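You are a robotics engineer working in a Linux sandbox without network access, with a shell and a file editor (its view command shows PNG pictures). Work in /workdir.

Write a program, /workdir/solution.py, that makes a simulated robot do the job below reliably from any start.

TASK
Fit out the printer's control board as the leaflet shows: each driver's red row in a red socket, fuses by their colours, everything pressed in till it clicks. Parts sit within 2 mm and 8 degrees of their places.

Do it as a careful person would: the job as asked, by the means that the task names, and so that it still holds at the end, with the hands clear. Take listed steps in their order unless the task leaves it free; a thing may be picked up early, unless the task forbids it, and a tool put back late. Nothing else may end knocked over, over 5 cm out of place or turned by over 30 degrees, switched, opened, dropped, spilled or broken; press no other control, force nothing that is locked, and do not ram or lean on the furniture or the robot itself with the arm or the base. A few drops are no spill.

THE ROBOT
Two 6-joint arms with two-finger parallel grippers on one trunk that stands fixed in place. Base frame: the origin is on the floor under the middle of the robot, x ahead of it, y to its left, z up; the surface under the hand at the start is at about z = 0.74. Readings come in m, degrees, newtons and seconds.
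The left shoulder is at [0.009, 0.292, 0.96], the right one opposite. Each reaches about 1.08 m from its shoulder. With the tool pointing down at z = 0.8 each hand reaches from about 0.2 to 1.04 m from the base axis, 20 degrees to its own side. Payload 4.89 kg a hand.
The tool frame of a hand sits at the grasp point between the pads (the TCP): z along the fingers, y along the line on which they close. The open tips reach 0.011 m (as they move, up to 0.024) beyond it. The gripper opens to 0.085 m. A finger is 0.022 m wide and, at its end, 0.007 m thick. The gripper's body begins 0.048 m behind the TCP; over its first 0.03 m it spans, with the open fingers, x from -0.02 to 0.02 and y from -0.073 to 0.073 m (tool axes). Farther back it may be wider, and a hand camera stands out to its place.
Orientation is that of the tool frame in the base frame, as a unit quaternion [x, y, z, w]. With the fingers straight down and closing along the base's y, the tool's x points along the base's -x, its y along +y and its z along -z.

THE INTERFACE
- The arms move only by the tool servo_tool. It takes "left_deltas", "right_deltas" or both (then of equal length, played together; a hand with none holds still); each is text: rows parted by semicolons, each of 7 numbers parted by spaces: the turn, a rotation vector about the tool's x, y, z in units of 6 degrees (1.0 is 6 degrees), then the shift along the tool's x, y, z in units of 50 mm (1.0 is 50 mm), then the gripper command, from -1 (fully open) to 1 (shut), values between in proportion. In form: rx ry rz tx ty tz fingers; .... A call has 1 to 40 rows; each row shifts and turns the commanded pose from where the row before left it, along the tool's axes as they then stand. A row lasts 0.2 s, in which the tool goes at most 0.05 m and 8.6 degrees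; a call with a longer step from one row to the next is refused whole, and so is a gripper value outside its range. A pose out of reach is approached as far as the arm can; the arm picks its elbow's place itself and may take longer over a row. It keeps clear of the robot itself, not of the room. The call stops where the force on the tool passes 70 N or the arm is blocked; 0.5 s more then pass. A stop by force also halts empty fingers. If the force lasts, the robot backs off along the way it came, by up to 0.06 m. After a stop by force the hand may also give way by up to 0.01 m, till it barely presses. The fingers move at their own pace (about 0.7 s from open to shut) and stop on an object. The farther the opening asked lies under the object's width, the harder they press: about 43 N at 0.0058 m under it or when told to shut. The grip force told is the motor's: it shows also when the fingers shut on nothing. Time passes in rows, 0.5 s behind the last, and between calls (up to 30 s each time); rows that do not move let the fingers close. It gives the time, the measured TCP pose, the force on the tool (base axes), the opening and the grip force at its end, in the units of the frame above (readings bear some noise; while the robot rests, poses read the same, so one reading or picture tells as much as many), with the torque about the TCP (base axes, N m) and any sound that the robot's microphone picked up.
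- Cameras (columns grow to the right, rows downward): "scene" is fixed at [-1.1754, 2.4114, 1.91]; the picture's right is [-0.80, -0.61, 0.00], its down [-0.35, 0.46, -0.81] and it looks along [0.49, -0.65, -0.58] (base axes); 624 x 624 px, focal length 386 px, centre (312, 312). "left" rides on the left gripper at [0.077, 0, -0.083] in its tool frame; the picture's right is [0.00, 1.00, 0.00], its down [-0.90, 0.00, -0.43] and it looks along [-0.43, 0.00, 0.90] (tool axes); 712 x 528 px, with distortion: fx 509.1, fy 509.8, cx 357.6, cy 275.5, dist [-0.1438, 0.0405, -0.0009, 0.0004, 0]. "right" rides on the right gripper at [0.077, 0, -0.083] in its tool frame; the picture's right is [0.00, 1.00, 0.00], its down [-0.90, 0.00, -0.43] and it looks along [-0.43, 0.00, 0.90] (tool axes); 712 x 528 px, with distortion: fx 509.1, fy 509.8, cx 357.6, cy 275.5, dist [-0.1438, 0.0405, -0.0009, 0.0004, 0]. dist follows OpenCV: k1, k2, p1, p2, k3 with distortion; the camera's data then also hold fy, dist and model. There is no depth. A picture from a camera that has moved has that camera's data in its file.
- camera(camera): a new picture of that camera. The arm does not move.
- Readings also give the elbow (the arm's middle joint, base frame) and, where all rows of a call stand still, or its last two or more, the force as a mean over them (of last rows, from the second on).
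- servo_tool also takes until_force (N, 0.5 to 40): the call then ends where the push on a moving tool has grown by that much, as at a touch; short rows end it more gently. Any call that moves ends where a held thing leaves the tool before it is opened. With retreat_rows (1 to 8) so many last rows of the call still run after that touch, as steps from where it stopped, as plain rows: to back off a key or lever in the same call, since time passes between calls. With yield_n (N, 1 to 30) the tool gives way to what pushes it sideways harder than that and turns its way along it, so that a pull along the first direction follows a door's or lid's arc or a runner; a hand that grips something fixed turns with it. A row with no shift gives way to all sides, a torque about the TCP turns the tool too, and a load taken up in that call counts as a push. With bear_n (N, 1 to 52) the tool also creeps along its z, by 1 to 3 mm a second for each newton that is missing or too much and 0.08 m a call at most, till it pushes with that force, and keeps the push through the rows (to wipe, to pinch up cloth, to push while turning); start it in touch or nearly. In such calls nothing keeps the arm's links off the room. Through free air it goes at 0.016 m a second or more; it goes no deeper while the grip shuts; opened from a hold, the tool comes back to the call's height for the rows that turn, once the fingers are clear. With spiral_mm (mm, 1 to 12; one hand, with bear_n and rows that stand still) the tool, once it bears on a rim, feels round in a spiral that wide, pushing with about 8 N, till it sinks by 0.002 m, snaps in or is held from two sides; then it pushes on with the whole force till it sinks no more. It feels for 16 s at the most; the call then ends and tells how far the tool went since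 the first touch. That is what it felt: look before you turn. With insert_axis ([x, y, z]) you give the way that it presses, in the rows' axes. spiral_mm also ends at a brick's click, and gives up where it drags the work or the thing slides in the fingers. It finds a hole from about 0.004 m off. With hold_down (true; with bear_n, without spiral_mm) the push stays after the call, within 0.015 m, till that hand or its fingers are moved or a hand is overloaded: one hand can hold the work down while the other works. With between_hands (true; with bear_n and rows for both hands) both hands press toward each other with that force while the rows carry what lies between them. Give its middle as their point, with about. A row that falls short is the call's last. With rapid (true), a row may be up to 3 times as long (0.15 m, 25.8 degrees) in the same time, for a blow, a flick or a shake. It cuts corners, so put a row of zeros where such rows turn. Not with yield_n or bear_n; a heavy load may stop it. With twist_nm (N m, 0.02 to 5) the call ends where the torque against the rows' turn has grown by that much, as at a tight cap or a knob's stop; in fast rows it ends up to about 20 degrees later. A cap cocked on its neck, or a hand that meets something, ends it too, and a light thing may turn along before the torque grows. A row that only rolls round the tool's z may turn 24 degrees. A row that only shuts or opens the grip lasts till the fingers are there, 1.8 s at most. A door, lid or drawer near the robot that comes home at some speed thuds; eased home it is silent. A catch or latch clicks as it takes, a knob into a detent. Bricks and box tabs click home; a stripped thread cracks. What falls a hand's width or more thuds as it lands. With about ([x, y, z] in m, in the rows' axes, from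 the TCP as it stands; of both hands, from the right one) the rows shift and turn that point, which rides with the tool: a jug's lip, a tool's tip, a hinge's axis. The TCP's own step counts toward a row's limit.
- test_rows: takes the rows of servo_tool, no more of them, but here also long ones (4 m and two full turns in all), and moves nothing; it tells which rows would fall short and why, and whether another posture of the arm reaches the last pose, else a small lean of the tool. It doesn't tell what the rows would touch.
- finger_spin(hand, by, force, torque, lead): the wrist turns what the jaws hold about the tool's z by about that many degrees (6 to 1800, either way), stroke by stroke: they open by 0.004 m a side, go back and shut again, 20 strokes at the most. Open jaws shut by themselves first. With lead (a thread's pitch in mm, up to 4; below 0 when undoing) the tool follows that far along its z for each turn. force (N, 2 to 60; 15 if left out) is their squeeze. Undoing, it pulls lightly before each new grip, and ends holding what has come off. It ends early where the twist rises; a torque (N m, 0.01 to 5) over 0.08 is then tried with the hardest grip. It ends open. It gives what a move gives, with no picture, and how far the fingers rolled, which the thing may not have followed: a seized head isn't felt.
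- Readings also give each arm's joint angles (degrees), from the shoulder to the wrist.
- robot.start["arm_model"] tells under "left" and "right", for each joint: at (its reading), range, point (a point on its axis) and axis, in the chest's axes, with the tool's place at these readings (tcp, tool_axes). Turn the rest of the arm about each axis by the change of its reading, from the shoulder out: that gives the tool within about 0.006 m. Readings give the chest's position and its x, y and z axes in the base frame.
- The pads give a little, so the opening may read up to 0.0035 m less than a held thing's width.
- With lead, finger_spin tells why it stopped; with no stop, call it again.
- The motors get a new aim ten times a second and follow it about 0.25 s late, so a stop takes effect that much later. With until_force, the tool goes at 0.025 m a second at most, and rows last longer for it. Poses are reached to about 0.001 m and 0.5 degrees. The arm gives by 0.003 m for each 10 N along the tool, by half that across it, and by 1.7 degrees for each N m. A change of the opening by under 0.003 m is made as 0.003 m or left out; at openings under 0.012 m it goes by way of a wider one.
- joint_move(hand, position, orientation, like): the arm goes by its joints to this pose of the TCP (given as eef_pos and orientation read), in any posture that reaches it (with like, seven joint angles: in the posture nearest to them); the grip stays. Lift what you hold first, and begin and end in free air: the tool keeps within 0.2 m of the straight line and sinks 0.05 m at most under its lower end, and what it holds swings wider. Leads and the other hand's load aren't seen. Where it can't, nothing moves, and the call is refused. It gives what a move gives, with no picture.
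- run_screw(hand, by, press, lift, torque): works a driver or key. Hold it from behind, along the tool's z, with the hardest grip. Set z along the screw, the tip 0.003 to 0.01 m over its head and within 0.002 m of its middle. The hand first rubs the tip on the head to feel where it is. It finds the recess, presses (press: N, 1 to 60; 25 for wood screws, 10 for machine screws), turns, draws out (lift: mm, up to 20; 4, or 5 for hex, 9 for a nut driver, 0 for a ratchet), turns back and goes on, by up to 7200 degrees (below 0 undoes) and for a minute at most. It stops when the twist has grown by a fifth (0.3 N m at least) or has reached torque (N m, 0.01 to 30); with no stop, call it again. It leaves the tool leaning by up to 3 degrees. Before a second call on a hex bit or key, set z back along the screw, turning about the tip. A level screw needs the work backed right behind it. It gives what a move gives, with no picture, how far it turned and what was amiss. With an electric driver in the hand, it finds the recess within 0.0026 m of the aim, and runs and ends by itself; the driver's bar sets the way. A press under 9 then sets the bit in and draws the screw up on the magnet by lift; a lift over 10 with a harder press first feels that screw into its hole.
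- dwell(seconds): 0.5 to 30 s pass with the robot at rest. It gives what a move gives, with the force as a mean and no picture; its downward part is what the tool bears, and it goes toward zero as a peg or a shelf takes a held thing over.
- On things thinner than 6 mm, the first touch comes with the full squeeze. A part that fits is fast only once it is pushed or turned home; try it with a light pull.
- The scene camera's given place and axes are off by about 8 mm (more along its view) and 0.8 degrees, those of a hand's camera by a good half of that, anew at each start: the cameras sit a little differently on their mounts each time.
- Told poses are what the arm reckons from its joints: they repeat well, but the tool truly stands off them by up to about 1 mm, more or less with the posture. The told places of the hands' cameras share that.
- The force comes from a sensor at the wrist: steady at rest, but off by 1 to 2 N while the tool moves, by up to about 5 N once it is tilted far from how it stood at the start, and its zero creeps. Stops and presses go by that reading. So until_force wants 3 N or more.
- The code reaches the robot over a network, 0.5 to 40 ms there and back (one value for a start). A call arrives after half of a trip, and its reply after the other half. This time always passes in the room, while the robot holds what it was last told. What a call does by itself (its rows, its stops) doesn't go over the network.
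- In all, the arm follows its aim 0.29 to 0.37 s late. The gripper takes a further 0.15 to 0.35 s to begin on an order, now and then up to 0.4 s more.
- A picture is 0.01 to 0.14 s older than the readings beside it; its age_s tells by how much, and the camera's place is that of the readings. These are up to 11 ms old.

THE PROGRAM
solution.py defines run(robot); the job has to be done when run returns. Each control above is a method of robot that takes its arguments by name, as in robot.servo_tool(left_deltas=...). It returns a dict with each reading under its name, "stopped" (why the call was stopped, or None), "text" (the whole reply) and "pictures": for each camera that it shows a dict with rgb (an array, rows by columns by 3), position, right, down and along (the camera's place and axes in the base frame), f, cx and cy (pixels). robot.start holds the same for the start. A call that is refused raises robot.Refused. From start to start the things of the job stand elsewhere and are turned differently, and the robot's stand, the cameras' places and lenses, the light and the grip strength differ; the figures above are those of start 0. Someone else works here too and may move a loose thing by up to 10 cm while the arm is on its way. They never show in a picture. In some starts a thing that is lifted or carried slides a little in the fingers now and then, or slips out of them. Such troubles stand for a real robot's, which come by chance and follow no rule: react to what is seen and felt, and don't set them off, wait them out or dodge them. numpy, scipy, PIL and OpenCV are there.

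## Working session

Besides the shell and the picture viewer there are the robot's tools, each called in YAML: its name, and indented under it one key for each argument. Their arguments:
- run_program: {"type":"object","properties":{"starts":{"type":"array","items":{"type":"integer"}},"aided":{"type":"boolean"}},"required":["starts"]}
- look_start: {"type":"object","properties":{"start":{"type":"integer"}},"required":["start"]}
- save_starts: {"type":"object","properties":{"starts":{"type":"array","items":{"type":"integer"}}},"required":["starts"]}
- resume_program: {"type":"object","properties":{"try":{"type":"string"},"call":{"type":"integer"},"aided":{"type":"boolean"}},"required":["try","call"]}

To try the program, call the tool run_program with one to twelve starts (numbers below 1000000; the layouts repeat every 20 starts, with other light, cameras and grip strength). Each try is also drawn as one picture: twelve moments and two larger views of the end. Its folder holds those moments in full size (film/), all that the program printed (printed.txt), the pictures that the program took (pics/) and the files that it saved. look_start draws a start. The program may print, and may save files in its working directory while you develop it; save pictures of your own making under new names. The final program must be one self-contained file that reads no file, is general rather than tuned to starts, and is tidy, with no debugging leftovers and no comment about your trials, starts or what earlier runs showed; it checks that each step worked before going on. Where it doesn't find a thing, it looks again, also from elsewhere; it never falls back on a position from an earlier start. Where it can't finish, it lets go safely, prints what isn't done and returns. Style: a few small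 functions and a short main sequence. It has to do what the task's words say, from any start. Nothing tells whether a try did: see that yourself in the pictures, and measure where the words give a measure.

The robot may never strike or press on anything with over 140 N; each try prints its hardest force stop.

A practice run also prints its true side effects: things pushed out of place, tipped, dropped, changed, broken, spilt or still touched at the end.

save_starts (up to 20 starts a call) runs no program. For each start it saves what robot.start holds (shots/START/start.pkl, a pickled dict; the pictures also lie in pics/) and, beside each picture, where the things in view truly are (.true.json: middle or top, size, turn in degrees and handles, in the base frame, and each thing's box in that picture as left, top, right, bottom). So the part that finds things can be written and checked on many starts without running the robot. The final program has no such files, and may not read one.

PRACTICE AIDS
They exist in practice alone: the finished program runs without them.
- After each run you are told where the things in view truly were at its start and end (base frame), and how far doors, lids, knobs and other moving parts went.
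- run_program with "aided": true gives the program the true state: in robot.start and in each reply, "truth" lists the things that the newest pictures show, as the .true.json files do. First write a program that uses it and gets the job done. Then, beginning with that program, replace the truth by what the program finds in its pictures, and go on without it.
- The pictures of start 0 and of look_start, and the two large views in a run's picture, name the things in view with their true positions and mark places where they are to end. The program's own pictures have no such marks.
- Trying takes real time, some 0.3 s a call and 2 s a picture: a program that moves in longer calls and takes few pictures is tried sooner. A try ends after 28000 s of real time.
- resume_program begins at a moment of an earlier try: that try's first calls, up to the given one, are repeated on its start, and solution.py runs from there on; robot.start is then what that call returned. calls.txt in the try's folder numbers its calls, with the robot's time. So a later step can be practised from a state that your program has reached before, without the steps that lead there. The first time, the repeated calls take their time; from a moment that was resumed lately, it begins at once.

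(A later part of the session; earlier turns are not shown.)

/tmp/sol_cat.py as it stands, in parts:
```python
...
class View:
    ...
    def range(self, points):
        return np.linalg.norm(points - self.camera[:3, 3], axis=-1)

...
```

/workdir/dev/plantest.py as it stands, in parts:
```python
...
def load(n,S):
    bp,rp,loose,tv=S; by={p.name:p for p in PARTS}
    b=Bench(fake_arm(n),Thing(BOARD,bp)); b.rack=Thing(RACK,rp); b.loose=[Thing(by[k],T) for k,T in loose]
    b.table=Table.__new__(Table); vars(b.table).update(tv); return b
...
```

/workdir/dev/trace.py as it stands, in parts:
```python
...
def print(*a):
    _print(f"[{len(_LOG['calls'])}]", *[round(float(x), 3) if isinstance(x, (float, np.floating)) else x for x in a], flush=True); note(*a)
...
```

```bash
cd /workdir; cat src/40_arm.py src/50_bench.py src/60_plan.py
```

```text
# ---------------------------------------------------------------- the arm

class Arm:
    """One arm with its gripper and camera. held is the part in the fingers, in the tool's frame."""

    def __init__(self, robot, side):
        self.robot, self.side = robot, side
        self.mount, self.clicks, self.held = np.zeros(6), 0, None
        self.read(robot.start)
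        self.aim, self.opening = self.tool, self.gap
        self.lens = inverse(self.tool) @ told_pose(robot.start["pictures"][side])
        model = robot.start["arm_model"][side]
        points, sideways = np.array(model["point"]), np.array(model["axis"][1])
        self.base = points[0] + robot.start["chest position"]
        self.upper, self.fore = (np.linalg.norm(np.cross(points[k] - points[j], sideways)) for j, k in ((1, 3), (3, 4)))
        self.offset = (points[5] - points[0]) @ sideways
        self.hand = (model["tcp"] - points[5]) @ model["tool_axes"][2]
        self.wrist = (points[6] - points[5]) @ model["axis"][5] * -np.sign(self.offset)
        self.limits = np.array(model["range"])[[0, 1, 3, 4, 5, 6]]

    def read(self, reply):
        self.reply = reply
        self.clicks += any(sound in str(reply.get("heard")) for sound in ("snap", "click"))
        self.tool = pose(reply[f"{self.side}_eef_pos"], Rotation.from_quat(reply[f"{self.side}_orientation"]).as_matrix())
        self.gap, self.force = reply[f"{self.side}_finger_gap"], np.array(reply[f"{self.side}_force"])

    def posture(self, T):
        """Joint angles for a tool pose (elbow up), the elbow and wrist points, and the reach to spare."""
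        along = T[:3, 2]
        centre = T[:3, 3] - self.hand * along - self.base
        swing = bearing(centre) - np.degrees(np.arcsin(np.clip(self.offset / np.hypot(*centre[:2]), -1, 1)))
        ahead, sideways = heading(swing), heading(swing + 90)
        link = unit(np.cross(along, sideways))
        wrist = centre - self.wrist * link - self.offset * sideways
        length = np.linalg.norm(wrist)
        cosine = (length ** 2 - self.upper ** 2 - self.fore ** 2) / (2 * self.upper * self.fore)
        elbow = np.arccos(np.clip(cosine, -1, 1))
        shoulder = (np.arctan2(wrist @ ahead, wrist[2])
                    - np.arctan2(self.fore * np.sin(elbow), self.upper + self.fore * np.cos(elbow)))
        joints = np.degrees([np.radians(swing), shoulder, elbow, shoulder + elbow + np.arctan2(link[2], link @ ahead),
                             np.arccos(along @ sideways), np.arctan2(-link @ T[:3, 1], -link @ T[:3, 0])])
        bend = self.upper * (np.sin(shoulder) * ahead + np.cos(shoulder) * Z)
        points = self.base + [bend, wrist, wrist + self.offset * sideways, centre]
        return joints, points, self.upper + self.fore - length

    def reaches(self, T, spare=4 * MM):
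        joints, _, left = self.posture(T)
        within = (joints > self.limits[:, 0] + (5, 5, -2, 5, 5, 3)) & (joints < self.limits[:, 1] - (5, 5, 15, 5, 5, 3))
        return left > spare and within.all() and 22 < joints[4] < 158

    def between(self, A, B, step):
        """Poses after A up to B on a straight line, rolling the way that the last joint can."""
        rolls = [self.posture(T)[0][5] for T in (A, B)]
        count = int(max(distance(A, B) / step, swivel(A, B) / 7.5, abs(rolls[1] - rolls[0]) / 19)) + 1
        while True:
            poses = []
            for t in np.arange(1, count + 1) / count:
                along = unit((1 - t) * A[:3, 2] + t * B[:3, 2])
                T = pose((1 - t) * A[:3, 3] + t * B[:3, 3], axes(along, np.cross(along, [0.3, 0.5, 0.8])))
                roll = self.posture(T)[0][5] - (1 - t) * rolls[0] - t * rolls[1]
                poses.append(T @ pose(rotation=turn(Z, roll)))
            if max(map(swivel, [A] + poses, poses)) < 8.3:
                return poses
            count = int(count * 1.15) + 1

    def play(self, poses, **options):
        """Lead the tool through closely spaced poses. Tells whether it got to the end."""
        for first in range(0, len(poses), 40):
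            rows = []
            for T in poses[first:first + 40]:
                T = shifted(T, (T - self.aim)[:3, 3].round(4) - (T - self.aim)[:3, 3])
                step, self.aim = inverse(self.aim) @ T, T
                rows.append([*Rotation.from_matrix(step[:3, :3]).as_rotvec(degrees=True) / 6, *step[:3, 3] / 0.05,
                             np.clip(1 - self.opening / 0.0425, -1, 1)])
            text = "; ".join(" ".join(f"{value:.5f}" for value in row) for row in rows)
            self.read(self.robot.servo_tool(**{f"{self.side}_deltas": text}, **options))
            if self.reply["stopped"] or distance(self.aim, self.tool) > 2 * MM or swivel(self.aim, self.tool) > 1:
                self.aim = self.tool
            self.check_grip()
            if self.reply["stopped"]:
                return False
        return True

    def check_grip(self):
        if self.held and (self.gap < 2 * MM or "left the tool" in str(self.reply["stopped"])):
            self.held = None
            raise Trouble("it is not in the fingers")

    def move(self, target, step=0.03, **options):
        return self.play(self.between(self.aim, target, step), **options)

    def bear(self, force):
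        """Push straight down with that force."""
        self.play([self.aim] * 4, bear_n=force, insert_axis=[-float(value) for value in self.tool[2, :3]])

    def jaws(self, opening):
        self.opening = opening
        self.play([self.aim])
        self.wait()

    def wait(self, seconds=0.5):
        self.read(self.robot.dwell(seconds=seconds))
        self.check_grip()

    def look(self):
        self.wait()
        return View(self.robot.camera(camera=self.side)["pictures"][self.side], self.mount, self.lens, self.gap)


# ---------------------------------------------------------------- the bench

DOWN = axes(-Z, -X)


class Bench:
    """The working arm, and what it knows of the table and the things on it."""

    def __init__(self, arm, board=None):
        self.arm, self.board = arm, board
        self.table = self.rack = self.way_back = None
        self.loose = []

    def scene(self, without=None):
        return [thing for thing in (self.board, self.rack, *self.loose) if thing and thing is not without]

    def raised(self, T):
        """The pose, lifted if need be till the hand passes over everything. A part is carried no higher than it must."""
        points, floor = hand_at(T, 0.03).corners, SAFE_Z
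        if self.arm.held:
            points = np.r_[points, apply(T, self.arm.held.corners)]
            outside = np.abs(apply(inverse(self.board.pose), points)[:, :2]) - BOARD.size[:2] / 2
            apart = np.minimum(np.linalg.norm(np.maximum(outside, 0), axis=1), self.table.from_clutter(points))
            floor = np.clip(SAFE_Z + 0.05 - apart, LOW_Z, SAFE_Z)
        overhang = np.maximum(-apply(inverse(self.table.pose), points)[:, 0] - 0.01, 0) if self.table else 0
        return shifted(T, max((floor - 2.5 * overhang - points[:, 2]).max(), 0) * Z)

    def travel(self, T):
        """Go up, and across to above the pose."""
        arm = self.arm
        start, end = self.raised(arm.aim), self.raised(T)
        centre = (start[:3, 3] + end[:3, 3]) / 2 - arm.base
        home = pose([*(arm.base + 0.7 * heading(bearing(centre)))[:2], SAFE_Z + 0.04], turn(Z, bearing(centre)) @ DOWN)
        for stops in ([start, end], [start, home, end]):
            path = [self.raised(P) for A, B in zip(stops, stops[1:]) for P in arm.between(A, B, 0.018 if arm.held else 0.028)]
            if all(arm.reaches(P, 0) for P in path):
                break
        path = [P for A, B in zip([start] + path, path) for P in ([B] if distance(A, B) < 0.045 else arm.between(A, B, 0.03))]
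        if not arm.play(arm.between(arm.aim, start, 0.015) + path):
            raise Trouble(f"the way was blocked: {arm.reply['stopped']}")

    def look_at(self, target, away, earlier=()):
        """A view of the target from about that far away: from above, or else unlike the earlier views."""
        arm, options = self.arm, []
        arm.opening = 0.085
        around = target + 0.012 * np.array([X, -X, Y, -Y])
        for yaw, pitch in product(range(0, 360, 15), range(-20, 51, 10)):
            R = turn(Z, yaw) @ turn(Y, pitch) @ DOWN
            sight = R @ arm.lens[:3, :3] @ unit([0, -0.1, 1])
            T = pose(target - away * sight - R @ arm.lens[:3, 3], R)
            T = shifted(T, sight * distance(T, self.raised(T)) / sight[2])
            eye = apply(T, arm.lens[:3, 3])
            hidden = target[2] < TABLE_Z + 0.03 and self.board.cast(eye, unit(around - eye))[1].any()
            news = [2 * min(angle(sight, target - view.camera[:3, 3]), 35) + 0.4 * min(swivel(T, view.tool), 90)
                    for view in earlier]
            options.append((angle(sight, -Z) + 0.15 * swivel(T, arm.aim) + 100 * hidden - min(news, default=0), T))
        for _, T in sorted(options, key=lambda option: option[0]):
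            if arm.reaches(T, 0.01) and (not self.table or self.table.clearance(hand_at(T, 0.085).corners) > 0.01):
                self.travel(T)
                return arm.look()
        raise Trouble("there is no view of the place")

    def look_around(self, target, away, count):
        views = []
        while len(views) < count:
            views.append(self.look_at(target, away, views))
        return views


def choose_arm(robot):
    """Look for the board with both hands. The nearer arm is to work, and the other makes room."""
    arms = [Arm(robot, side) for side in ("left", "right")]
    ahead = (arms[0].tool + arms[1].tool)[:3, 3] / 2 + 0.28 * X
    for aside, arm in product((0, -0.3, 0.3), arms):
        place = arm.aim[:3, 3]
        arm.move(pose(place, turn(Z, bearing(ahead + aside * Y - place)) @ turn(Y, -20) @ DOWN))
        if board := find_board(arm.look(), BOARD):
            worker, idle = sorted(arms, key=lambda arm: np.linalg.norm(arm.base - board.middle))
            outward = 25 * np.sign(idle.base[1])
            idle.move(pose(idle.base + 0.45 * heading(outward) + 0.16 * Z, turn(Z, outward) @ DOWN))
            return Bench(worker, board)
    raise Trouble("the board is not to be seen")


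def calibrate(bench):
    """Correct the camera's mount so that four views from different sides agree about the board."""
    tried, sightings = [], []
    while len(sightings) < 4:
        if len(tried) == 12:
            raise Trouble("the board does not show clearly")
        tried.append(bench.look_at(bench.board.pose[:3, 3], 0.25, tried))
        if board := find_board(tried[-1], bench.board.shape):
            sightings = [(view, seen) for view, seen in sightings if distance(seen.pose, board.pose) < 0.025]
            sightings.append((tried[-1], board))
            bench.board = board
    bench.board = agree(sightings)


def survey(bench, aside=0.0):
    """Map the table, and find the rack and the loose parts."""
    places = [(0.1, 0.27), (0.1, 0), (0.1, -0.27), (0.31, -0.27), (0.31, 0), (0.31, 0.27)]
    views = [bench.look_at(apply(bench.table.pose, np.array([depth, side + aside, 0])), 0.33) for depth, side in places]
    bench.table, bench.rack = Table(views, bench.board), None
    bench.loose = find_parts(views, bench.table, [bench.board])
    bench.rack = find_rack(views, bench.table, bench.scene())
    bench.table.map_clutter(views, bench.scene())
    keep("scene", *bench.scene(), table=vars(bench.table))  # DBG


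def find_table(bench):
    """Look along the robot's side of the board for the table's front edge."""
    centre = np.r_[bench.board.middle[:2], TABLE_Z]
    ahead, left = heading(bearing(centre)), heading(bearing(centre) + 90)
    views = [bench.look_at(centre - 0.2 * ahead + side * left, 0.36) for side in (0.15, -0.15)]
    bench.table = Table(views, bench.board)


def locate_board(bench):
    """Find the board anew: it may have been moved."""
    for away, aside in ((0.3, 0), (0.42, 0), (0.42, 0.15), (0.42, -0.15)):
        view = bench.look_at(bench.board.middle + aside * bench.table.pose[:3, 1], away)
        if board := find_board(view, bench.board.shape):
            bench.board = level = board.at(pose([*board.pose[:2, 3], TABLE_Z + BOARD_HEIGHT], axes(Z, board.pose[:3, 0])))
            bench.board = fit(bench.look_around(level.pose[:3, 3], 0.25, 2), level, (0.05, 0.05, 2, 3, 3, 0.3))
            return
    raise Trouble("the board is not to be seen")


# ---------------------------------------------------------------- planning

@dataclass
class Carry:
    """One way to carry a part: the tool's pose in the part's frame, the width held, and where the part goes."""
    cost: float
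    grip: np.ndarray = None
    width: float = 0.0
    goal: Thing = None

    @property
    def opening(self):
        return max(self.width + 7 * MM, 13 * MM)


def handles(thing, goal, seating):
    """(cost, closing axis, centre, width, lowest) for the holds that suit both poses, in the part's frame."""
    part, up = thing.shape, goal.pose[2, :3]
    found = [(0.5 * rank + 3 * closing[2], closing, height * MM * Z, width * MM, lowest)
             for rank, (closing, height, width, lowest) in enumerate(part.handles) if not seating or lowest is not None]
    if not seating and angle(up, thing.pose[2, :3]) < 10:
        for degrees in (15, 30, 45, 60, 75, 105, 120, 135, 150, 165):
            closing = turn(up, degrees) @ unit(np.cross(up, np.eye(3)[np.abs(up).argmin()]))
            low, high = np.sort(part.corners @ closing)[[0, -1]]
            found.append((8, closing, part.middle + closing * ((low + high) / 2 - part.middle @ closing), high - low, None))
    return [handle for handle in found if max(abs(handle[1] @ up), abs(handle[1] @ thing.pose[2, :3])) < 0.45]


def grips(thing, goal, seating):
    """The carries, cheapest first, whose fingertips keep off what the part rests on now and at the goal."""
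    ups, found = [thing.pose[2, :3], goal.pose[2, :3]], []
    for base_cost, closing, centre, width, lowest in handles(thing, goal, seating):
        floors = [(up, (thing.shape.corners @ up).min() + 1.2 * MM) for up in ups]
        floors += [] if lowest is None else [(Z, lowest * MM)]
        tips = np.array(list(product((-0.011, 0.011), (-width / 2 - 0.011, width / 2 + 0.011), (0,))))
        for degrees in range(-24, 25, 3) if seating else range(-78, 79, 3):
            along = turn(closing, degrees) @ unit(closing * (closing @ ups[1]) - ups[1])
            tilt = angle(along, -ups[0])
            if tilt > 79:
                continue
            frame, tip = axes(along, np.cross(closing, along)), centre + 7 * MM * along
            for up, level in floors * 4:
                away = up - closing * (closing @ up)
                tip = tip + away / (away @ up) * max(level - ((tip + tips @ frame.T) @ up).min(), 0)
            x, _, z = (centre - tip) @ frame / MM
            on_pad = min(11 - abs(x), -z, 5)
            cost = base_cost + (tilt / 45) ** 2 + (degrees / (14 if seating else 45)) ** 2 + 0.4 * (5 - on_pad)
            grip = pose(tip - fingertip(width) * along, frame)
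            if on_pad > 0.3:
                found += [Carry(cost, grip @ pose(rotation=turn(Z, roll)), width, goal) for roll in (0, 180)]
    return sorted(found, key=lambda carry: carry.cost)


def hindrance(bench, tool, gap, scene):
    """A cost for having the hand there: infinite if it cannot be, 0 with plenty of room."""
    arm, hand = bench.arm, hand_at(tool, gap)
    if not (arm.reaches(tool) and arm.reaches(bench.raised(tool), 0)):
        return np.inf
    if min(bench.table.clearance(hand.points), hand.room(scene, MM)) < 0.7 * MM:
        return np.inf
    tight = 1 - hand.at(shifted(tool, 4 * MM * Z)).room(scene, 5 * MM) / (5 * MM)
    return 6 * tight ** 2 + 6 * bench.table.cluttered(hand.points) + 2 * (not arm.reaches(tool, 15 * MM))


def best_carry(bench, thing, goal, scene, seating=False, limit=np.inf):
    """The cheapest carry of the thing to the goal that costs less than the limit."""
    best = Carry(limit)
    for carry in grips(thing, goal, seating):
        if carry.cost >= best.cost:
            break
        for end in (thing, goal):
            if carry.cost < best.cost:
                tool = end.pose @ carry.grip
                carry.cost += hindrance(bench, tool, carry.opening, scene)
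            if carry.cost < best.cost and any(hand_at(shifted(tool, up * MM * Z), carry.opening).room([end], MM) < 0.7 * MM
                                              for up in (0, 5, 10)):
                carry.cost = np.inf
        best = min(best, carry, key=lambda carry: carry.cost)
    return best if best.goal else Carry(np.inf)


def find_station(bench, scene):
    """A pose on the table near its edge, with free room around, where the hand can come in nearly level."""
    table, options = bench.table, []
    level = pose((-0.016, 0, 0.02), turn(Y, -76) @ DOWN)
    for side, yaw in product(np.arange(table.ends[0] + 0.07, table.ends[1] - 0.07, 0.015), (0, -15, 15, -30, 30)):
        station = table.pose @ pose((0.068 - abs(yaw) * 0.6 * MM, side, 0), turn(Z, yaw))
        room = min(thing.clearance(station[None, :3, 3], 0.07) for thing in scene)
        if room > 0.03 and bench.arm.reaches(station @ level, 0.01):
            options.append((40 * (0.07 - room) + abs(yaw) / 30 + 2 * abs(side), station))
    options.sort(key=lambda option: option[0])
    for _, station in options:
        if hindrance(bench, station @ level, 0.03, scene) == 0:
            return station
    raise Trouble("there is no free place near the table's edge")


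def seated(board, seat):
    """The seat's part in each way that it may sit on the board."""
    return [Thing(seat.part, board.pose @ pose(np.array(seat.place) * MM, turn(Z, yaw)))
            for yaw in ((0,) if seat.part.keyed else (0, 180))]


def plan(bench, thing, seat, regrasp=5):
    """The next carry on the cheapest way to the seat, by way of up to two stops, and whether it is the last."""
    scene = bench.scene(thing)

    def onward(start, ends, limit=np.inf):
        best = Carry(limit)
        for rest_of_way, end in sorted(ends, key=lambda pair: pair[0]):
            carry = best_carry(bench, start, end, scene, rest_of_way == 0, best.cost - rest_of_way)
            carry.cost += rest_of_way
            best = min(best, carry, key=lambda carry: carry.cost)
        return best if best.goal else Carry(np.inf)

    ends = seats = [(0, goal) for goal in seated(bench.board, seat)]
    best = onward(thing, seats)
    if best.cost > 2 * regrasp and thing.shape is not FAN_MOUNT:
        station = find_station(bench, scene)
        stops = [thing.at(station @ pose(rotation=turn(Z, yaw)) @ rest)
                 for rest in thing.shape.rests for yaw in range(0, 360, 90)]
        for _ in range(2):
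            ends = [(onward(stop, ends, best.cost - regrasp).cost + regrasp, stop) for stop in stops]
            ends = [(cost, stop) for cost, stop in ends if cost < best.cost]
            best = min(best, onward(thing, ends, best.cost), key=lambda carry: carry.cost)
    if not best.goal:
        raise Trouble("there is no way to take hold of it")
    return best, any(best.goal is goal for _, goal in seats)
```

```bash
cd /workdir; cat src/70_act.py src/90_main.py; cat dev/trace.py dev/mk.sh dev/mkx.sh dev/calls.py dev/lib.py
```

```text
# ---------------------------------------------------------------- handling

def inspect(bench, thing):
    """The loose part as two close views show it."""
    views, part = bench.look_around(thing.middle, 0.2, 2), thing.shape
    bench.loose.remove(thing)
    scene = bench.scene(bench.rack)
    near = sorted(spots(views[0], part, thing.middle[2]), key=lambda spot: np.linalg.norm(spot - thing.middle))
    spot = near[0] if near and np.linalg.norm(near[0] - thing.middle) < 0.04 else thing.middle
    propped = bench.rack and bench.rack.clearance(spot[None], 1) < part.radius
    if propped:
        tries = [((12, 12, 15, 4, 4, 3), TABLE_Z + lift * MM) for lift in (1, 3, 6)]
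    else:
        tries = [((0.3, 0.3, 15, 4, 4, 1), TABLE_Z)]
    score, seen = max((recognise(views, part, spot, scene, *how) for how in tries), key=lambda pair: pair[0])
    note("inspect", score, seen and show(seen), seen and (seen.middle - thing.middle) * 1e3); keep("inspect", seen, score=score)  # DBG
    if score < 0.8:
        raise Trouble("it is not where it was")
    height = seen.corners[:, 2].min() - TABLE_Z
    if height < 0 or not propped:
        seen = seen.at(shifted(seen.pose, -height * Z))
    bench.loose.insert(0, seen)
    return seen


def lower(arm, target, force=4):
    """Go down to the target, ever more slowly, till something is touched. Tells the height that is left."""
    near = shifted(target, min(8 * MM, (arm.aim - target)[2, 3]) * Z)
    arm.play(arm.between(arm.aim, near, 5 * MM) + arm.between(near, target, MM), until_force=force)
    note("lower", (arm.tool - target)[:3, 3] * 1e3, arm.force, arm.reply["stopped"] and arm.reply["stopped"][:80])  # DBG
    return (arm.tool - target)[2, 3] if arm.reply["stopped"] else 0.0


def rise(bench):
    """Go straight up to the travelling height, slowly at first."""
    arm = bench.arm
    clear = shifted(arm.aim, 0.012 * Z)
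    arm.play(arm.between(arm.aim, clear, 4 * MM) + arm.between(clear, bench.raised(clear), 0.015))


def take(bench, thing, carry):
    """Close the fingers on the part and lift it."""
    arm, tool = bench.arm, thing.pose @ carry.grip
    arm.opening = carry.opening
    bench.travel(tool)
    short = lower(arm, tool)
    if short > 2.5 * MM:
        raise Trouble("the fingers met something above it")
    if short:
        arm.move(shifted(arm.aim, 0.7 * MM * Z))
    arm.jaws(0)
    note("closed", arm.gap * 1e3, carry.width * 1e3, arm.force, (arm.tool - tool)[:3, 3] * 1e3, arm.reply[arm.side + '_finger_force'])  # DBG
    bench.loose.remove(thing)
    miss = (inverse(arm.tool) @ tool)[:3, 3] * (1, 0, 1)
    arm.held, bench.way_back = thing.at(shifted(inverse(carry.grip), miss)), replace(carry, goal=thing)
    arm.check_grip()
    rise(bench)


def let_go(bench, opening):
    bench.arm.held = None
    bench.arm.jaws(opening)
    rise(bench)


def set_down(bench, carry):
    """Put the held part on the table at the carry's goal."""
    tool = carry.goal.pose @ inverse(bench.arm.held.pose)
    bench.travel(tool)
    if lower(bench.arm, shifted(tool, -3 * MM * Z)) > 12 * MM:
        raise Trouble("something is in the way on the table")
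    let_go(bench, carry.opening)
    bench.loose.insert(0, carry.goal)


def slid(view, gripped, scene):
    """The held part, wherever it has slid or pivoted to between the pads."""
    guesses = [gripped.at(nudged(gripped.pose, np.r_[np.radians(pivot) * view.tool[:3, 1], view.tool[:3, :3] @ shift], gripped.middle))
               for pivot in range(-30, 31, 10) for shift in product(np.arange(-6, 7, 3) * MM, (0,), np.arange(-4, 9, 4) * MM)]
    guesses.sort(key=lambda guess: -colour_support([view], guess, scene))
    fits = [fit([view], guess, (0.3, 3, 0.3, 2, 0.3, 2), scene, frame=view.tool[:3, :3]) for guess in [gripped] + guesses[:8]]
    return max(fits, key=lambda thing: likeness([view], thing, scene) - swivel(thing.pose, gripped.pose) / 200)


def sight(bench, gripped):
    """Correct the held part's pose in the fingers, and the board's pose, from a new picture.

    One picture tells little about the part's distance and tilt, so these stay as gripped unless it has slid.
    """
    view = bench.arm.look()
    gripped = gripped.at(view.tool @ gripped.pose)
    line = axes(gripped.middle - view.camera[:3, 3], view.tool[:3, 0])
    held = fit([view], gripped, (0.2, 0.2, 0.3, 0.4, 0.3, 0.1), [bench.board], frame=line)
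    if np.linalg.norm(held.middle - gripped.middle) > 1.6 * MM or edge_support([view], held, [bench.board]) < 0.45:
        note("has slid?", (held.middle - gripped.middle) @ line * 1e3, edge_support([view], held, [bench.board]))  # DBG
        held = slid(view, gripped, [bench.board])
    board = fit([view], bench.board, (0.05, 0.05, 0.5, 1.5, 1.5, 0.7), [held])
    note("sight held", (held.middle - gripped.middle) @ view.tool[:3, :3] * 1e3, Rotation.from_matrix(held.pose[:3, :3] @ gripped.pose[:3, :3].T).as_rotvec(degrees=True) @ view.tool[:3, :3], edge_support([view], held, [board]), "board", (board.middle - bench.board.middle) * 1e3, bearing(board.pose[:3, 0]) - bearing(bench.board.pose[:3, 0]), edge_support([view], board, [held])); keep("sight", held, board, gripped)  # DBG
    if edge_support([view], board, [held]) < 0.3:
        raise Trouble("the board is not where it was")
    bench.arm.held, bench.board = held.at(inverse(view.tool) @ held.pose), board
    if edge_support([view], held, [board]) < 0.35 or swivel(held.pose, gripped.pose) > 12:
        raise Trouble("it has shifted in the fingers")


def steer(arm, target, tolerance):
    """Hop till the held part's foot stands right over its place: the arm ignores steps under a millimetre."""
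    aim, foot = target, apply(arm.held.pose, arm.held.shape.low[:, 2].min() * Z)
    for _ in range(6):
        arm.play(arm.between(arm.aim, shifted(aim, 3 * MM * Z), 4 * MM) + [aim])
        error = (apply(target, foot) - apply(arm.tool, foot)) * (1, 1, 0)
        note("steer", error * 1e3)  # DBG
        if np.linalg.norm(error) < tolerance:
            break
        aim = shifted(arm.aim, 0.8 * error)


def feel(arm, above, tolerance):
    """Bring the held part straight down from that pose till it bears lightly. Tells the tool's height then."""
    steer(arm, above, tolerance)
    lower(arm, shifted(arm.aim, -12 * MM * Z), 5)
    arm.bear(6)
    return arm.tool[2, 3]


def press(arm, clicks):
    """Push straight down, ever harder, till there has been one more click than given, and then right home."""
    for force in (16, 24, 32, 40, 48, 52, 52):
        clicked = arm.clicks > clicks
        arm.bear(force)
        note("press", force, arm.tool[:3, 3] * 1e3, arm.force, arm.reply.get("heard"))  # DBG
        if clicked:
            break
    return arm.clicks > clicks


def press_on_top(bench, thing, clicks):
    """Press a part that stands in its socket with the shut fingers."""
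    arm, top = bench.arm, apply(thing.pose, thing.shape.high[:, 2].max() * Z)
    tool = pose(top - fingertip(0) * arm.aim[:3, 2], arm.aim[:3, :3])
    arm.jaws(0)
    bench.travel(tool)
    lower(arm, shifted(tool, -2 * MM * Z))
    clicked = press(arm, clicks)
    rise(bench)
    return clicked


def insert(bench, seat, carry):
    """Lead the held part into its seat and press it home. Tells whether it clicked."""
    arm, home = bench.arm, inverse(bench.board.pose) @ carry.goal.pose
    clicks, gripped = arm.clicks, arm.held

    def over(height, aside=(0, 0, 0)):
        shift = bench.board.pose[:3, :3] @ (aside + (seat.depth + height) * Z) * MM
        return shifted(bench.board.pose @ home, shift) @ inverse(arm.held.pose)

    def state(tag):  # DBG
        d = inverse(bench.board.pose @ home) @ arm.tool @ arm.held.pose  # DBG
        tr = [t for t in arm.reply.get('truth', []) if np.linalg.norm(np.array(t['centre']) - apply(bench.board.pose @ home, seat.part.middle)) < 0.015 and 'unit' not in t['name']]  # DBG
        note(tag, d[:3, 3] * 1e3, Rotation.from_matrix(d[:3, :3]).as_rotvec(degrees=True), arm.force, round(arm.gap * 1e3, 1), arm.reply.get('heard'), [(t['centre'], t['yaw'], t['tilt']) for t in tr])  # DBG
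    bench.travel(over(0))
    sight(bench, gripped)
    arm.move(over(9), 4 * MM, until_force=5)
    sight(bench, gripped)
    mouth = feel(arm, over(2.5, seat.rim), 0.7 * MM) if seat.rim else over(-2)[2, 3]
    state("rim")  # DBG
    for aside in (0 * X, 0 * X, X, -X, Y, -Y):
        entered = feel(arm, over(2.5, aside), 0.35 * MM) < mouth - MM
        state("touch")  # DBG
        if entered and press(arm, clicks) or not arm.move(shifted(arm.tool, 4 * MM * Z), MM, until_force=4):
            break
        arm.move(over(9), 4 * MM)
        sight(bench, gripped)
    else:
        raise Trouble("it does not go in")
    state("pressed")  # DBG
    let_go(bench, carry.opening)
    thing = carry.goal.at(bench.board.pose @ home)
    bench.board = with_part(bench.board, thing)
    return arm.clicks > clicks or press_on_top(bench, thing, clicks)


def with_part(board, thing):
    """The board with a seated part as a piece of it."""
    ranges = apply(inverse(board.pose) @ thing.pose, np.stack([thing.shape.low, thing.shape.high], 1)) / MM
    return Thing(Shape(board.shape.boxes + [(box[0], *new.T) for box, new in zip(thing.shape.boxes, ranges)]), board.pose)


# ---------------------------------------------------------------- the job

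def empty_hand(bench):
    """Lift the hand, and put what it holds back where it was taken from."""
    rise(bench)
    if bench.arm.held:
        set_down(bench, bench.way_back)


def fit_part(bench, seat):
    """Bring a part to the seat, carry by carry, and take stock anew after each mishap."""
    mishaps, stale = 0, False
    for _ in range(16):
        try:
            if stale:
                empty_hand(bench)
                locate_board(bench)
                survey(bench, 0.06 * (mishaps % 3 - 1))
                stale = False
            checkpoint(bench, seat)  # DBG
            things = [thing for thing in bench.loose if thing.shape is seat.part]
            if not things:
                raise Trouble("it is not to be seen")
            thing = inspect(bench, things[0])
            carry, last = plan(bench, thing, seat)
            note('plan', carry.cost, carry.width * 1e3, angle((thing.pose @ carry.grip)[:3, 2], -Z), angle((carry.goal.pose @ carry.grip)[:3, 2], -Z), show(carry.goal))  # DBG
            take(bench, thing, carry)
            if last:
                return insert(bench, seat, carry)
            set_down(bench, carry)
        except Trouble as trouble:
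            print(f"{seat.part.name}: {trouble}")
            mishaps, stale = mishaps + 1, True
            if mishaps > 3:
                break
    empty_hand(bench)
    return False


def fit_all(bench, seats):
    for done, seat in enumerate(seats):
        if not fit_part(bench, seat):
            print("Not done:", seat.part.name)
    bench.look_around(bench.board.pose[:3, 3], 0.27, 2)  # DBG
    print("Finished.")


def run(robot):
    bench = choose_arm(robot)
    find_table(bench)
    calibrate(bench)
    survey(bench)
    fit_all(bench, SEATS)


# ---------------------------------------------------------------- development only
import pickle, time, traceback
np.set_printoptions(precision=2, suppress=True, linewidth=170)
_LOG = dict(calls=[], views=[], notes=[])
_print = print
def print(*a):
    _print(f"[{len(_LOG['calls'])}]", *[round(float(x), 3) if isinstance(x, (float, np.floating)) else x for x in a], flush=True); note(*a)
def note(*a):
    with open('notes.txt', 'a') as f: _print(f"[{len(_LOG['calls'])}]", *[round(float(x), 3) if isinstance(x, (float, np.floating)) else x for x in a], file=f)
def show(th): return f"{getattr(th.shape,'name','thing')} {th.middle*1e3} tilt {angle(th.pose[:3,2],Z):.1f} xz {th.pose[2,0]:.2f} yz {th.pose[2,1]:.2f} yaw {bearing(th.pose[:3,2 if abs(th.pose[2,2])<.7 else 0]):.1f} low {th.corners[:,2].min()*1e3-740:.1f}"
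def keep(tag, *things, **more):
    _LOG['notes'].append((len(_LOG['calls']), tag, [(getattr(t.shape, 'name', None), t.shape.boxes, t.pose) for t in things if t], more))
class _Robot:
    def __init__(self, robot): self._r = robot; self.start = robot.start; self.Refused = robot.Refused
    def __getattr__(self, name):
        def call(**k):
            r = getattr(self._r, name)(**k)
            _LOG['calls'].append((name, k, {a: b for a, b in r.items() if a != 'pictures'}))
            return r
        return call
_view = View.__init__
def _init(self, picture, mount, lens, gap):
    _view(self, picture, mount, lens, gap); self.n = len(_LOG['calls'])
    _LOG['views'].append(dict(n=self.n, mount=mount, lens=lens, gap=gap))
View.__init__ = _init
_run = run
def run(robot):
    t = time.process_time()
    try: _run(_Robot(robot))
    finally:
        _LOG['start'] = {a: b for a, b in robot.start.items() if a != 'pictures'}
        pickle.dump(_LOG, open('trace.pkl', 'wb')); print('cpu', time.process_time() - t)
def checkpoint(bench, seat):
    import copy
    pack = lambda t: t and (getattr(t.shape, 'name', None), t.shape.boxes, t.pose)
    _LOG.setdefault('states', {})[len(_LOG['calls'])] = copy.deepcopy(dict(seat=SEATS.index(seat), board=pack(bench.board), rack=pack(bench.rack), loose=[pack(t) for t in bench.loose],
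        table={k: v for k, v in vars(bench.table).items() if k != 'cells'}, arm={k: v for k, v in vars(bench.arm).items() if k not in ('robot', 'reply')}))
    note('== checkpoint', seat.part.name)
def restore(robot, S):
    by = {p.name: p for p in PARTS}; unpack = lambda t: t and Thing(by.get(t[0]) or Shape(t[1]), t[2])
    arm = Arm.__new__(Arm); vars(arm).update(S['arm']); arm.robot = robot; arm.reply = robot and robot.start
    bench = Bench(arm, unpack(S['board'])); bench.rack = unpack(S['rack']); bench.loose = [unpack(t) for t in S['loose']]
    bench.table = Table.__new__(Table); vars(bench.table).update(S['table'])
    return bench
#!/bin/bash
# mk.sh [experiment.py] | mk.sh -r RUN CALL 'seat indices (python expr, optional)'
cd /workdir
if [ "$1" = "-r" ]; then
python3 - "$2" "$3" "${4:-None}" > /tmp/exp.py <<'P'
import sys,pickle,glob,base64,zlib
S=pickle.load(open(glob.glob(f'/workdir/runs/{sys.argv[1]}*')[0]+'/trace.pkl','rb'))['states'][int(sys.argv[2])]
print(f'''def run(robot):
    import base64, zlib
    S = pickle.loads(zlib.decompress(base64.b64decode({base64.b64encode(zlib.compress(pickle.dumps(S)))!r})))
    fit_all(restore(robot, S), [SEATS[k] for k in {sys.argv[3]} or range(S["seat"], 12)])''')
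P
set -- /tmp/exp.py
fi
cat src/[0-9]*.py $1 dev/trace.py > solution.py
python3 -c "import ast;ast.parse(open('solution.py').read())"
#!/bin/bash
# mkx.sh RUN CHECKPOINT_CALL body.py : resume program with bench restored from a checkpoint; body defines go(robot, bench)
cd /workdir
python3 - "$1" "$2" "$3" > /tmp/exp.py <<'P'
import sys,pickle,glob,base64,zlib
S=pickle.load(open(glob.glob(f'/workdir/runs/{sys.argv[1]}*')[0]+'/trace.pkl','rb'))['states'][int(sys.argv[2])]
print(open(sys.argv[3]).read())
print(f'''def run(robot):
    import base64, zlib
    S = pickle.loads(zlib.decompress(base64.b64decode({base64.b64encode(zlib.compress(pickle.dumps(S)))!r})))
    go(robot, restore(robot, S))''')
P
cat src/[0-9]*.py /tmp/exp.py dev/trace.py > solution.py
python3 -c "import ast;ast.parse(open('solution.py').read())"
import pickle,sys,glob,numpy as np
d=glob.glob(f'/workdir/runs/{sys.argv[1]}*')[0]; L=pickle.load(open(d+'/trace.pkl','rb'))
side='left' if int(d.split('start')[1].split('_')[0])%20 in(5,14) else 'right'
std=None
for n in range(int(sys.argv[2]),min(int(sys.argv[3]),len(L['calls']))+1):
    name,k,r=L['calls'][n-1]
    rows=[v for a,v in k.items() if 'deltas' in a]
    extra=[l for l in r['text'].split('\n') if not l.startswith(('left','right','chest','time_s'))]
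    print(n,name,len(rows[0].split(';')) if rows else '',{a:(np.round(v,2).tolist() if not isinstance(v,str) else v) for a,v in k.items() if 'deltas' not in a},r.get('time_s'),r.get(side+'_eef_pos'),'F',r.get(side+'_force'),'gap',r.get(side+'_finger_gap'),r.get(side+'_finger_force'),[e[:int(sys.argv[4]) if len(sys.argv)>4 else 110] for e in extra if e.strip() and not e.startswith('truth')],[a for a in r if not a.startswith(('left','right','chest','time_s','text','stopped','truth'))])
import glob,sys,pickle,time,json
sys.path.insert(0,'/workdir/dev')
_src=''.join(open(f).read() for f in sorted(glob.glob('/workdir/src/[0-9]*.py')))
open('/tmp/sol_cat.py','w').write(_src)
exec(compile(_src,'/tmp/sol_cat.py','exec'))
from view import sheet,crop
from truth import truth
np.set_printoptions(precision=3,suppress=True,linewidth=170)
CAM=pose([0.077,0,-0.083],axes(np.array([-0.43,0,0.9028]),Y))
def mkview(p,mount,gap=0.085,lens=CAM):
    v=View(p,mount,lens,gap);v.raw=p['rgb'];return v
def overlay(v,things,z=2,c=None,r=None,gain=None,scene=(),fingers=False):
    im=np.clip(v.rgb*(gain or 170),0,255).astype(np.uint8)
    if c is None: o=np.zeros(2);im=cv2.resize(im,None,fx=z,fy=z,interpolation=cv2.INTER_CUBIC if z>=1 else cv2.INTER_AREA)
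    else: o=np.array(c)-r;im=crop(im,c,r,z)
    for th in list(things)+[v.fingers]*fingers:
        P=th.shape.outline[0] if th is v.fingers else find_edges(v,th,2,[s for s in scene if s is not th])[0]
        for u in (v.project(apply(th.pose,P))-o)*z+(z-1)/2:
            if 0<=u[0]<im.shape[1]-1 and 0<=u[1]<im.shape[0]-1: im[int(round(u[1])),int(round(u[0]))]=(0,255,255) if th is v.fingers else (255,0,255)
    return im
PAL=np.array([(200,200,200),(0,0,0),(255,0,0),(255,140,0),(255,255,0),(0,200,0),(0,80,255)],np.uint8)
def show(th): return f"{getattr(th.shape,'name','thing')} {th.middle*1e3} tilt {angle(th.pose[:3,2],Z):.1f} xz {th.pose[2,0]:.2f} yz {th.pose[2,1]:.2f} yaw {bearing(th.pose[:3,2 if abs(th.pose[2,2])<.7 else 0]):.1f} low {th.corners[:,2].min()*1e3-740:.1f}"
VERBOSE=[False]
def note(*a):
    if VERBOSE[0]: print(*[round(float(x), 3) if isinstance(x, (float, np.floating)) else x for x in a])
def keep(*a,**k): pass
class Run:
    def __init__(s,name):
        s.dir=glob.glob(f'/workdir/runs/{name}*')[0];s.log=pickle.load(open(s.dir+'/trace.pkl','rb'));s.calls=s.log['calls'];s.ns=[v['n'] for v in s.log['views']]
        s.start=int(s.dir.split('start')[1].split('_')[0])
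    def view(s,n,mount=None):
        v=[v for v in s.log['views'] if v['n']==n][0];f=sorted([f for f in glob.glob(s.dir+'/pics/*.png') if '/000_' not in f],key=lambda f:int(f.split('/')[-1].split('_')[0]))[s.ns.index(n)]
        p=json.load(open(f[:-3]+'json'));p['rgb']=cv2.imread(f)[...,::-1].copy()
        w=mkview(p,v['mount'] if mount is None else mount,v['gap'],v['lens']);w.n=n;return w
    def things(s,tag,before=10**9):
        n=[n for n in s.log['notes'] if n[1]==tag and n[0]<=before][-1];by={p.name:p for p in PARTS}
        return [Thing(by.get(nm) or Shape(b),T) for nm,b,T in n[2]]
```

```bash
cd /workdir; python3 dev/calls.py 019_start2 1506 1520 200 | cut -c1-330; python3 - <<'P'
import pickle
L=pickle.load(open('runs/019_start2/trace.pkl','rb'))
for n in range(1513,1519):
    name,k,r=L['calls'][n-1]
    print(n,name,{a:(v if not isinstance(v,str) else v[:600]) for a,v in k.items()})
P
```

```text
1506 servo_tool 2 {} 3037.3 [0.862, -0.2605, 0.8624] F [-0.6, 0.5, -0.5] gap 0.04 54.5 ['stops so far: 2, the hardest at 70 N'] ['stops so far']
1507 servo_tool 2 {} 3038.4 [0.8625, -0.2601, 0.862] F [-0.6, 0.1, -0.6] gap 0.04 54.5 ['stops so far: 2, the hardest at 70 N'] ['stops so far']
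1508 servo_tool 10 {'until_force': 5} 3039.9 [0.8624, -0.26, 0.8592] F [-1.8, 0.0, 1.5] gap 0.04 55.0 ['stops so far: 2, the hardest at 70 N', "stopped in row 5 (right hand): the force on the tool changed by as much as was asked; the commanded pose now lies on the row's line, as far along as the tool got"] ['stops so far']
1509 servo_tool 4 {'bear_n': 6, 'insert_axis': [0.0, -0.01, 1.0]} 3041.6 [0.8624, -0.2602, 0.8547] F [-0.4, 0.4, 3.8] gap 0.04 54.4 ['stops so far: 2, the hardest at 70 N'] ['stops so far']
1510 servo_tool 4 {'bear_n': 16, 'insert_axis': [0.0, -0.01, 1.0]} 3043.0 [0.8626, -0.2601, 0.8545] F [-1.9, 0.2, 15.4] gap 0.04 54.5 ['stops so far: 2, the hardest at 70 N'] ['stops so far']
1511 servo_tool 4 {'bear_n': 24, 'insert_axis': [0.0, -0.0, 1.0]} 3044.5 [0.8627, -0.26, 0.8544] F [-4.5, -0.3, 24.2] gap 0.04 54.4 ['stops so far: 2, the hardest at 70 N'] ['stops so far']
1512 servo_tool 4 {'bear_n': 32, 'insert_axis': [0.0, -0.0, 1.0]} 3045.9 [0.8626, -0.2599, 0.8539] F [-6.6, -0.3, 31.2] gap 0.04 54.4 ['stops so far: 2, the hardest at 70 N'] ['stops so far']
1513 servo_tool 4 {'bear_n': 40, 'insert_axis': [0.01, -0.01, 1.0]} 3047.4 [0.8624, -0.26, 0.8532] F [-8.9, 0.1, 38.1] gap 0.04 54.4 ['heard: snap', 'stops so far: 2, the hardest at 70 N'] ['heard', 'stops so far']
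1514 servo_tool 4 {'bear_n': 48, 'insert_axis': [0.0, -0.01, 1.0]} 3048.9 [0.8624, -0.26, 0.8531] F [-13.1, -0.3, 48.5] gap 0.04 54.5 ['stops so far: 2, the hardest at 70 N'] ['stops so far']
1515 servo_tool 1 {} 3051.0 [0.8623, -0.26, 0.8531] F [-0.4, 0.7, 0.5] gap 0.0467 0.0 ['stops so far: 2, the hardest at 70 N'] ['stops so far']
1516 dwell  {'seconds': 0.5} 3052.0 [0.8623, -0.26, 0.8532] F [-0.4, 0.5, 0.2] gap 0.0467 0.1 ['stops so far: 2, the hardest at 70 N'] ['stops so far']
1517 servo_tool 5 {} 3053.7 [0.8628, -0.2599, 0.8442] F [-0.7, 0.8, 0.0] gap 0.0467 0.0 ['stops so far: 2, the hardest at 70 N'] ['stops so far']
1518 servo_tool 6 {} 3055.6 [0.8423, -0.3066, 0.9598] F [-1.3, 1.9, -0.7] gap 0.0851 0.1 ['stops so far: 2, the hardest at 70 N'] ['stops so far']
1519 dwell  {'seconds': 0.5} 3056.6 [0.8423, -0.3067, 0.9597] F [-1.4, 2.1, -0.4] gap 0.0851 0.0 ['stops so far: 2, the hardest at 70 N'] ['stops so far']
1520 camera  {'camera': 'right'} None None F None gap None None ['taken'] ['taken']
1513 servo_tool {'right_deltas': '0.00000 0.00000 0.00000 0.00000 0.00000 0.00000 1.00000; 0.00000 0.00000 0.00000 0.00000 0.00000 0.00000 1.00000; 0.00000 0.00000 0.00000 0.00000 0.00000 0.00000 1.00000; 0.00000 0.00000 0.00000 0.00000 0.00000 0.00000 1.00000', 'bear_n': 40, 'insert_axis': [0.006016971097942251, -0.008232592226729228, 0.9999480088904797]}
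1514 servo_tool {'right_deltas': '0.00000 0.00000 0.00000 0.00000 0.00000 0.00000 1.00000; 0.00000 0.00000 0.00000 0.00000 0.00000 0.00000 1.00000; 0.00000 0.00000 0.00000 0.00000 0.00000 0.00000 1.00000; 0.00000 0.00000 0.00000 0.00000 0.00000 0.00000 1.00000', 'bear_n': 48, 'insert_axis': [0.00454326399123342, -0.006880885296581953, 0.9999660055071078]}
1515 servo_tool {'right_deltas': '0.00000 0.00000 0.00000 0.00000 0.00000 0.00000 -0.10588'}
1516 dwell {'seconds': 0.5}
1517 servo_tool {'right_deltas': '-0.00000 -0.00000 0.00000 -0.00018 0.00033 -0.06000 -0.10588; 0.00000 0.00000 0.00000 -0.00018 0.00033 -0.06000 -0.10588; -0.00000 -0.00000 -0.00000 -0.00018 0.00033 -0.06000 -0.10588; 0.00000 0.00000 0.00000 -0.00018 0.00033 -0.06000 -0.10588; 0.00000 0.00000 0.00000 -0.00030 0.00054 -0.09800 -0.10588'}
1518 servo_tool {'right_deltas': '-0.00000 0.00000 -0.00000 -0.00124 0.00189 -0.27399 -1.00000; 0.00000 0.00000 0.00000 -0.00125 0.00190 -0.27599 -1.00000; -0.04778 0.83492 0.18018 -0.22849 -0.11695 -0.43778 -1.00000; -0.03175 0.84893 0.19749 -0.18952 -0.11061 -0.45656 -1.00000; -0.01328 0.84943 0.21764 -0.15242 -0.10564 -0.47238 -1.00000; 0.00700 0.83627 0.24035 -0.11080 -0.10193 -0.48186 -1.00000'}
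```

```bash
cd /workdir; cat > dev/afterbear.py <<'P'
import pickle,sys,glob,numpy as np
from scipy.spatial.transform import Rotation as R
d=glob.glob(f'/workdir/runs/{sys.argv[1]}*')[0]; C=pickle.load(open(d+'/trace.pkl','rb'))['calls']
side='right'
def rows(k): return np.array([[float(x) for x in r.split()] for r in k[side+'_deltas'].split(';')])
n=0;out=0
while n<len(C)-1:
    name,k,r=C[n]
    if name=='servo_tool' and 'bear_n' in k and 'bear_n' not in C[n+1][1]:
        m=n+1; seq=[]
        while m<len(C):
            nm,kk,rr=C[m]
            if nm=='servo_tool':
                Rm=R.from_quat(r[side+'_orientation']).as_matrix()
                dz=(Rm@rows(kk)[:,3:6].sum(0))[2]*50
                seq.append(f"[{len(rows(kk))}r dz {dz:.1f} {'uf' if 'until_force' in kk else ''} -> {(rr[side+'_eef_pos'][2]-r[side+'_eef_pos'][2])*1e3:.1f} F{rr[side+'_force'][2]:.0f} {'STOP' if rr['stopped'] else ''}]")
                if abs(dz)>1: break
            m+=1
        first=n
        while 'bear_n' in C[first-1][1]: first-=1
        print(n+1,'bears',[C[j][1]['bear_n'] for j in range(first,n+1)],'F',r[side+'_force'][2],'tiltz %.0f'%np.degrees(np.arccos(-Rm[2,2])),*seq); out+=1
        if out>=int(sys.argv[2]):break
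    n+=1
P
python3 dev/afterbear.py 019_start2 45
```

```text
140 bears [6, 16, 24, 32] F 32.0 tiltz 0 [1r dz 0.0  -> 0.0 F0 ] [6r dz 38.5  -> 21.3 F-0 ]
204 bears [6, 16, 24, 32, 40] F 39.7 tiltz 0 [1r dz 0.0  -> -0.1 F0 ] [6r dz 38.5  -> 17.4 F-0 ]
231 bears [6, 16, 24, 32, 40] F 39.7 tiltz 0 [1r dz 0.0  -> 0.1 F0 ] [6r dz 39.1  -> 17.9 F-0 ]
273 bears [6, 16, 24, 32] F 31.7 tiltz 0 [1r dz 0.0  -> 0.0 F0 ] [6r dz 38.3  -> 20.9 F0 ]
336 bears [6, 16, 24, 32, 40] F 38.3 tiltz 0 [1r dz 0.0  -> -0.2 F0 ] [6r dz 38.2  -> 17.0 F-1 ]
375 bears [6] F 6.2 tiltz 9 [3r dz 2.4  -> 0.6 F2 ]
378 bears [6] F 6.0 tiltz 9 [5r dz 4.0 uf -> 0.8 F0 ]
389 bears [6] F 6.1 tiltz 9 [4r dz 3.7 uf -> 0.8 F-0 ]
397 bears [6] F 6.0 tiltz 9 [4r dz 3.8 uf -> 0.9 F-0 ]
405 bears [6] F 6.2 tiltz 9 [4r dz 3.0 uf -> 0.1 F1 ]
414 bears [6] F 6.2 tiltz 9 [4r dz 3.9 uf -> 0.9 F-0 ]
424 bears [6] F 5.7 tiltz 9 [4r dz 3.9 uf -> 1.1 F0 ]
482 bears [6] F 6.3 tiltz 9 [3r dz 3.0  -> 0.7 F2 ]
485 bears [6] F 6.0 tiltz 9 [5r dz 4.0 uf -> 1.0 F0 ]
495 bears [6] F 5.8 tiltz 9 [4r dz 3.5 uf -> 1.0 F0 ]
503 bears [6] F 5.8 tiltz 9 [4r dz 3.8 uf -> 1.1 F0 ]
513 bears [6] F 6.0 tiltz 9 [4r dz 3.6 uf -> 0.9 F0 ]
524 bears [6] F 5.6 tiltz 9 [4r dz 3.9 uf -> 0.8 F0 ]
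536 bears [6] F 6.2 tiltz 9 [4r dz 3.9 uf -> 0.9 F1 ]
595 bears [6] F 5.1 tiltz 9 [3r dz 3.1  -> 0.8 F1 ]
603 bears [6] F 5.8 tiltz 9 [4r dz 3.8 uf -> 1.4 F1 ]
612 bears [6] F 6.2 tiltz 9 [5r dz 4.0 uf -> 1.2 F1 ]
620 bears [6] F 6.1 tiltz 9 [4r dz 3.7 uf -> 0.9 F0 ]
630 bears [6] F 4.1 tiltz 9 [3r dz 2.7 uf -> 0.0 F1 ]
642 bears [6] F 6.5 tiltz 8 [4r dz 3.9 uf -> 0.9 F0 ]
654 bears [6] F 6.5 tiltz 9 [4r dz 3.9 uf -> 1.8 F1 ]
712 bears [6] F 5.0 tiltz 9 [3r dz 3.6  -> 1.4 F2 ]
715 bears [6] F 5.1 tiltz 9 [4r dz 3.9 uf -> 1.5 F1 ]
723 bears [6] F 5.9 tiltz 9 [5r dz 4.0 uf -> 0.8 F1 ]
732 bears [6] F 6.2 tiltz 9 [4r dz 3.8 uf -> 0.8 F1 ]
740 bears [6] F 6.4 tiltz 8 [5r dz 4.0 uf -> 1.9 F0 ]
748 bears [6] F 4.9 tiltz 9 [5r dz 4.0 uf -> 1.3 F1 ]
755 bears [6] F 5.0 tiltz 9 [5r dz 4.0 uf -> 1.3 F1 ]
902 bears [6] F 6.0 tiltz 15 [3r dz 3.2  -> 1.2 F2 ]
905 bears [6] F 5.7 tiltz 15 [4r dz 3.9 uf -> 0.8 F-0 ]
917 bears [6] F 6.7 tiltz 15 [4r dz 3.7 uf -> 0.1 F1 ]
930 bears [6, 16, 24, 32, 40] F 39.9 tiltz 16 [1r dz 0.0  -> 0.0 F-0 ] [7r dz 44.2  -> 22.1 F-1 ]
1022 bears [6] F 5.6 tiltz 15 [3r dz 3.4  -> 0.5 F2 ]
1028 bears [6, 16, 24, 32] F 31.5 tiltz 16 [1r dz 0.0  -> -0.1 F-0 ] [7r dz 44.5  -> -8.6 F-0 STOP]
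1068 bears [6] F 5.7 tiltz 15 [3r dz 2.5  -> 0.4 F2 ]
1077 bears [6, 16, 24, 32, 40, 48, 52] F 52.8 tiltz 15 [1r dz 0.0  -> 0.1 F1 ] [6r dz 41.3  -> 16.7 F1 ]
1118 bears [6] F 6.1 tiltz 0 [3r dz 4.3  -> 1.5 F-1 ]
1122 bears [6] F 7.4 tiltz 1 [5r dz 4.0 uf -> 0.0 F-0 ]
1134 bears [6] F 5.8 tiltz 0 [4r dz 3.7 uf -> 2.0 F-0 ]
1142 bears [6] F 4.5 tiltz 0 [3r dz 2.9 uf -> 0.0 F1 ]
```

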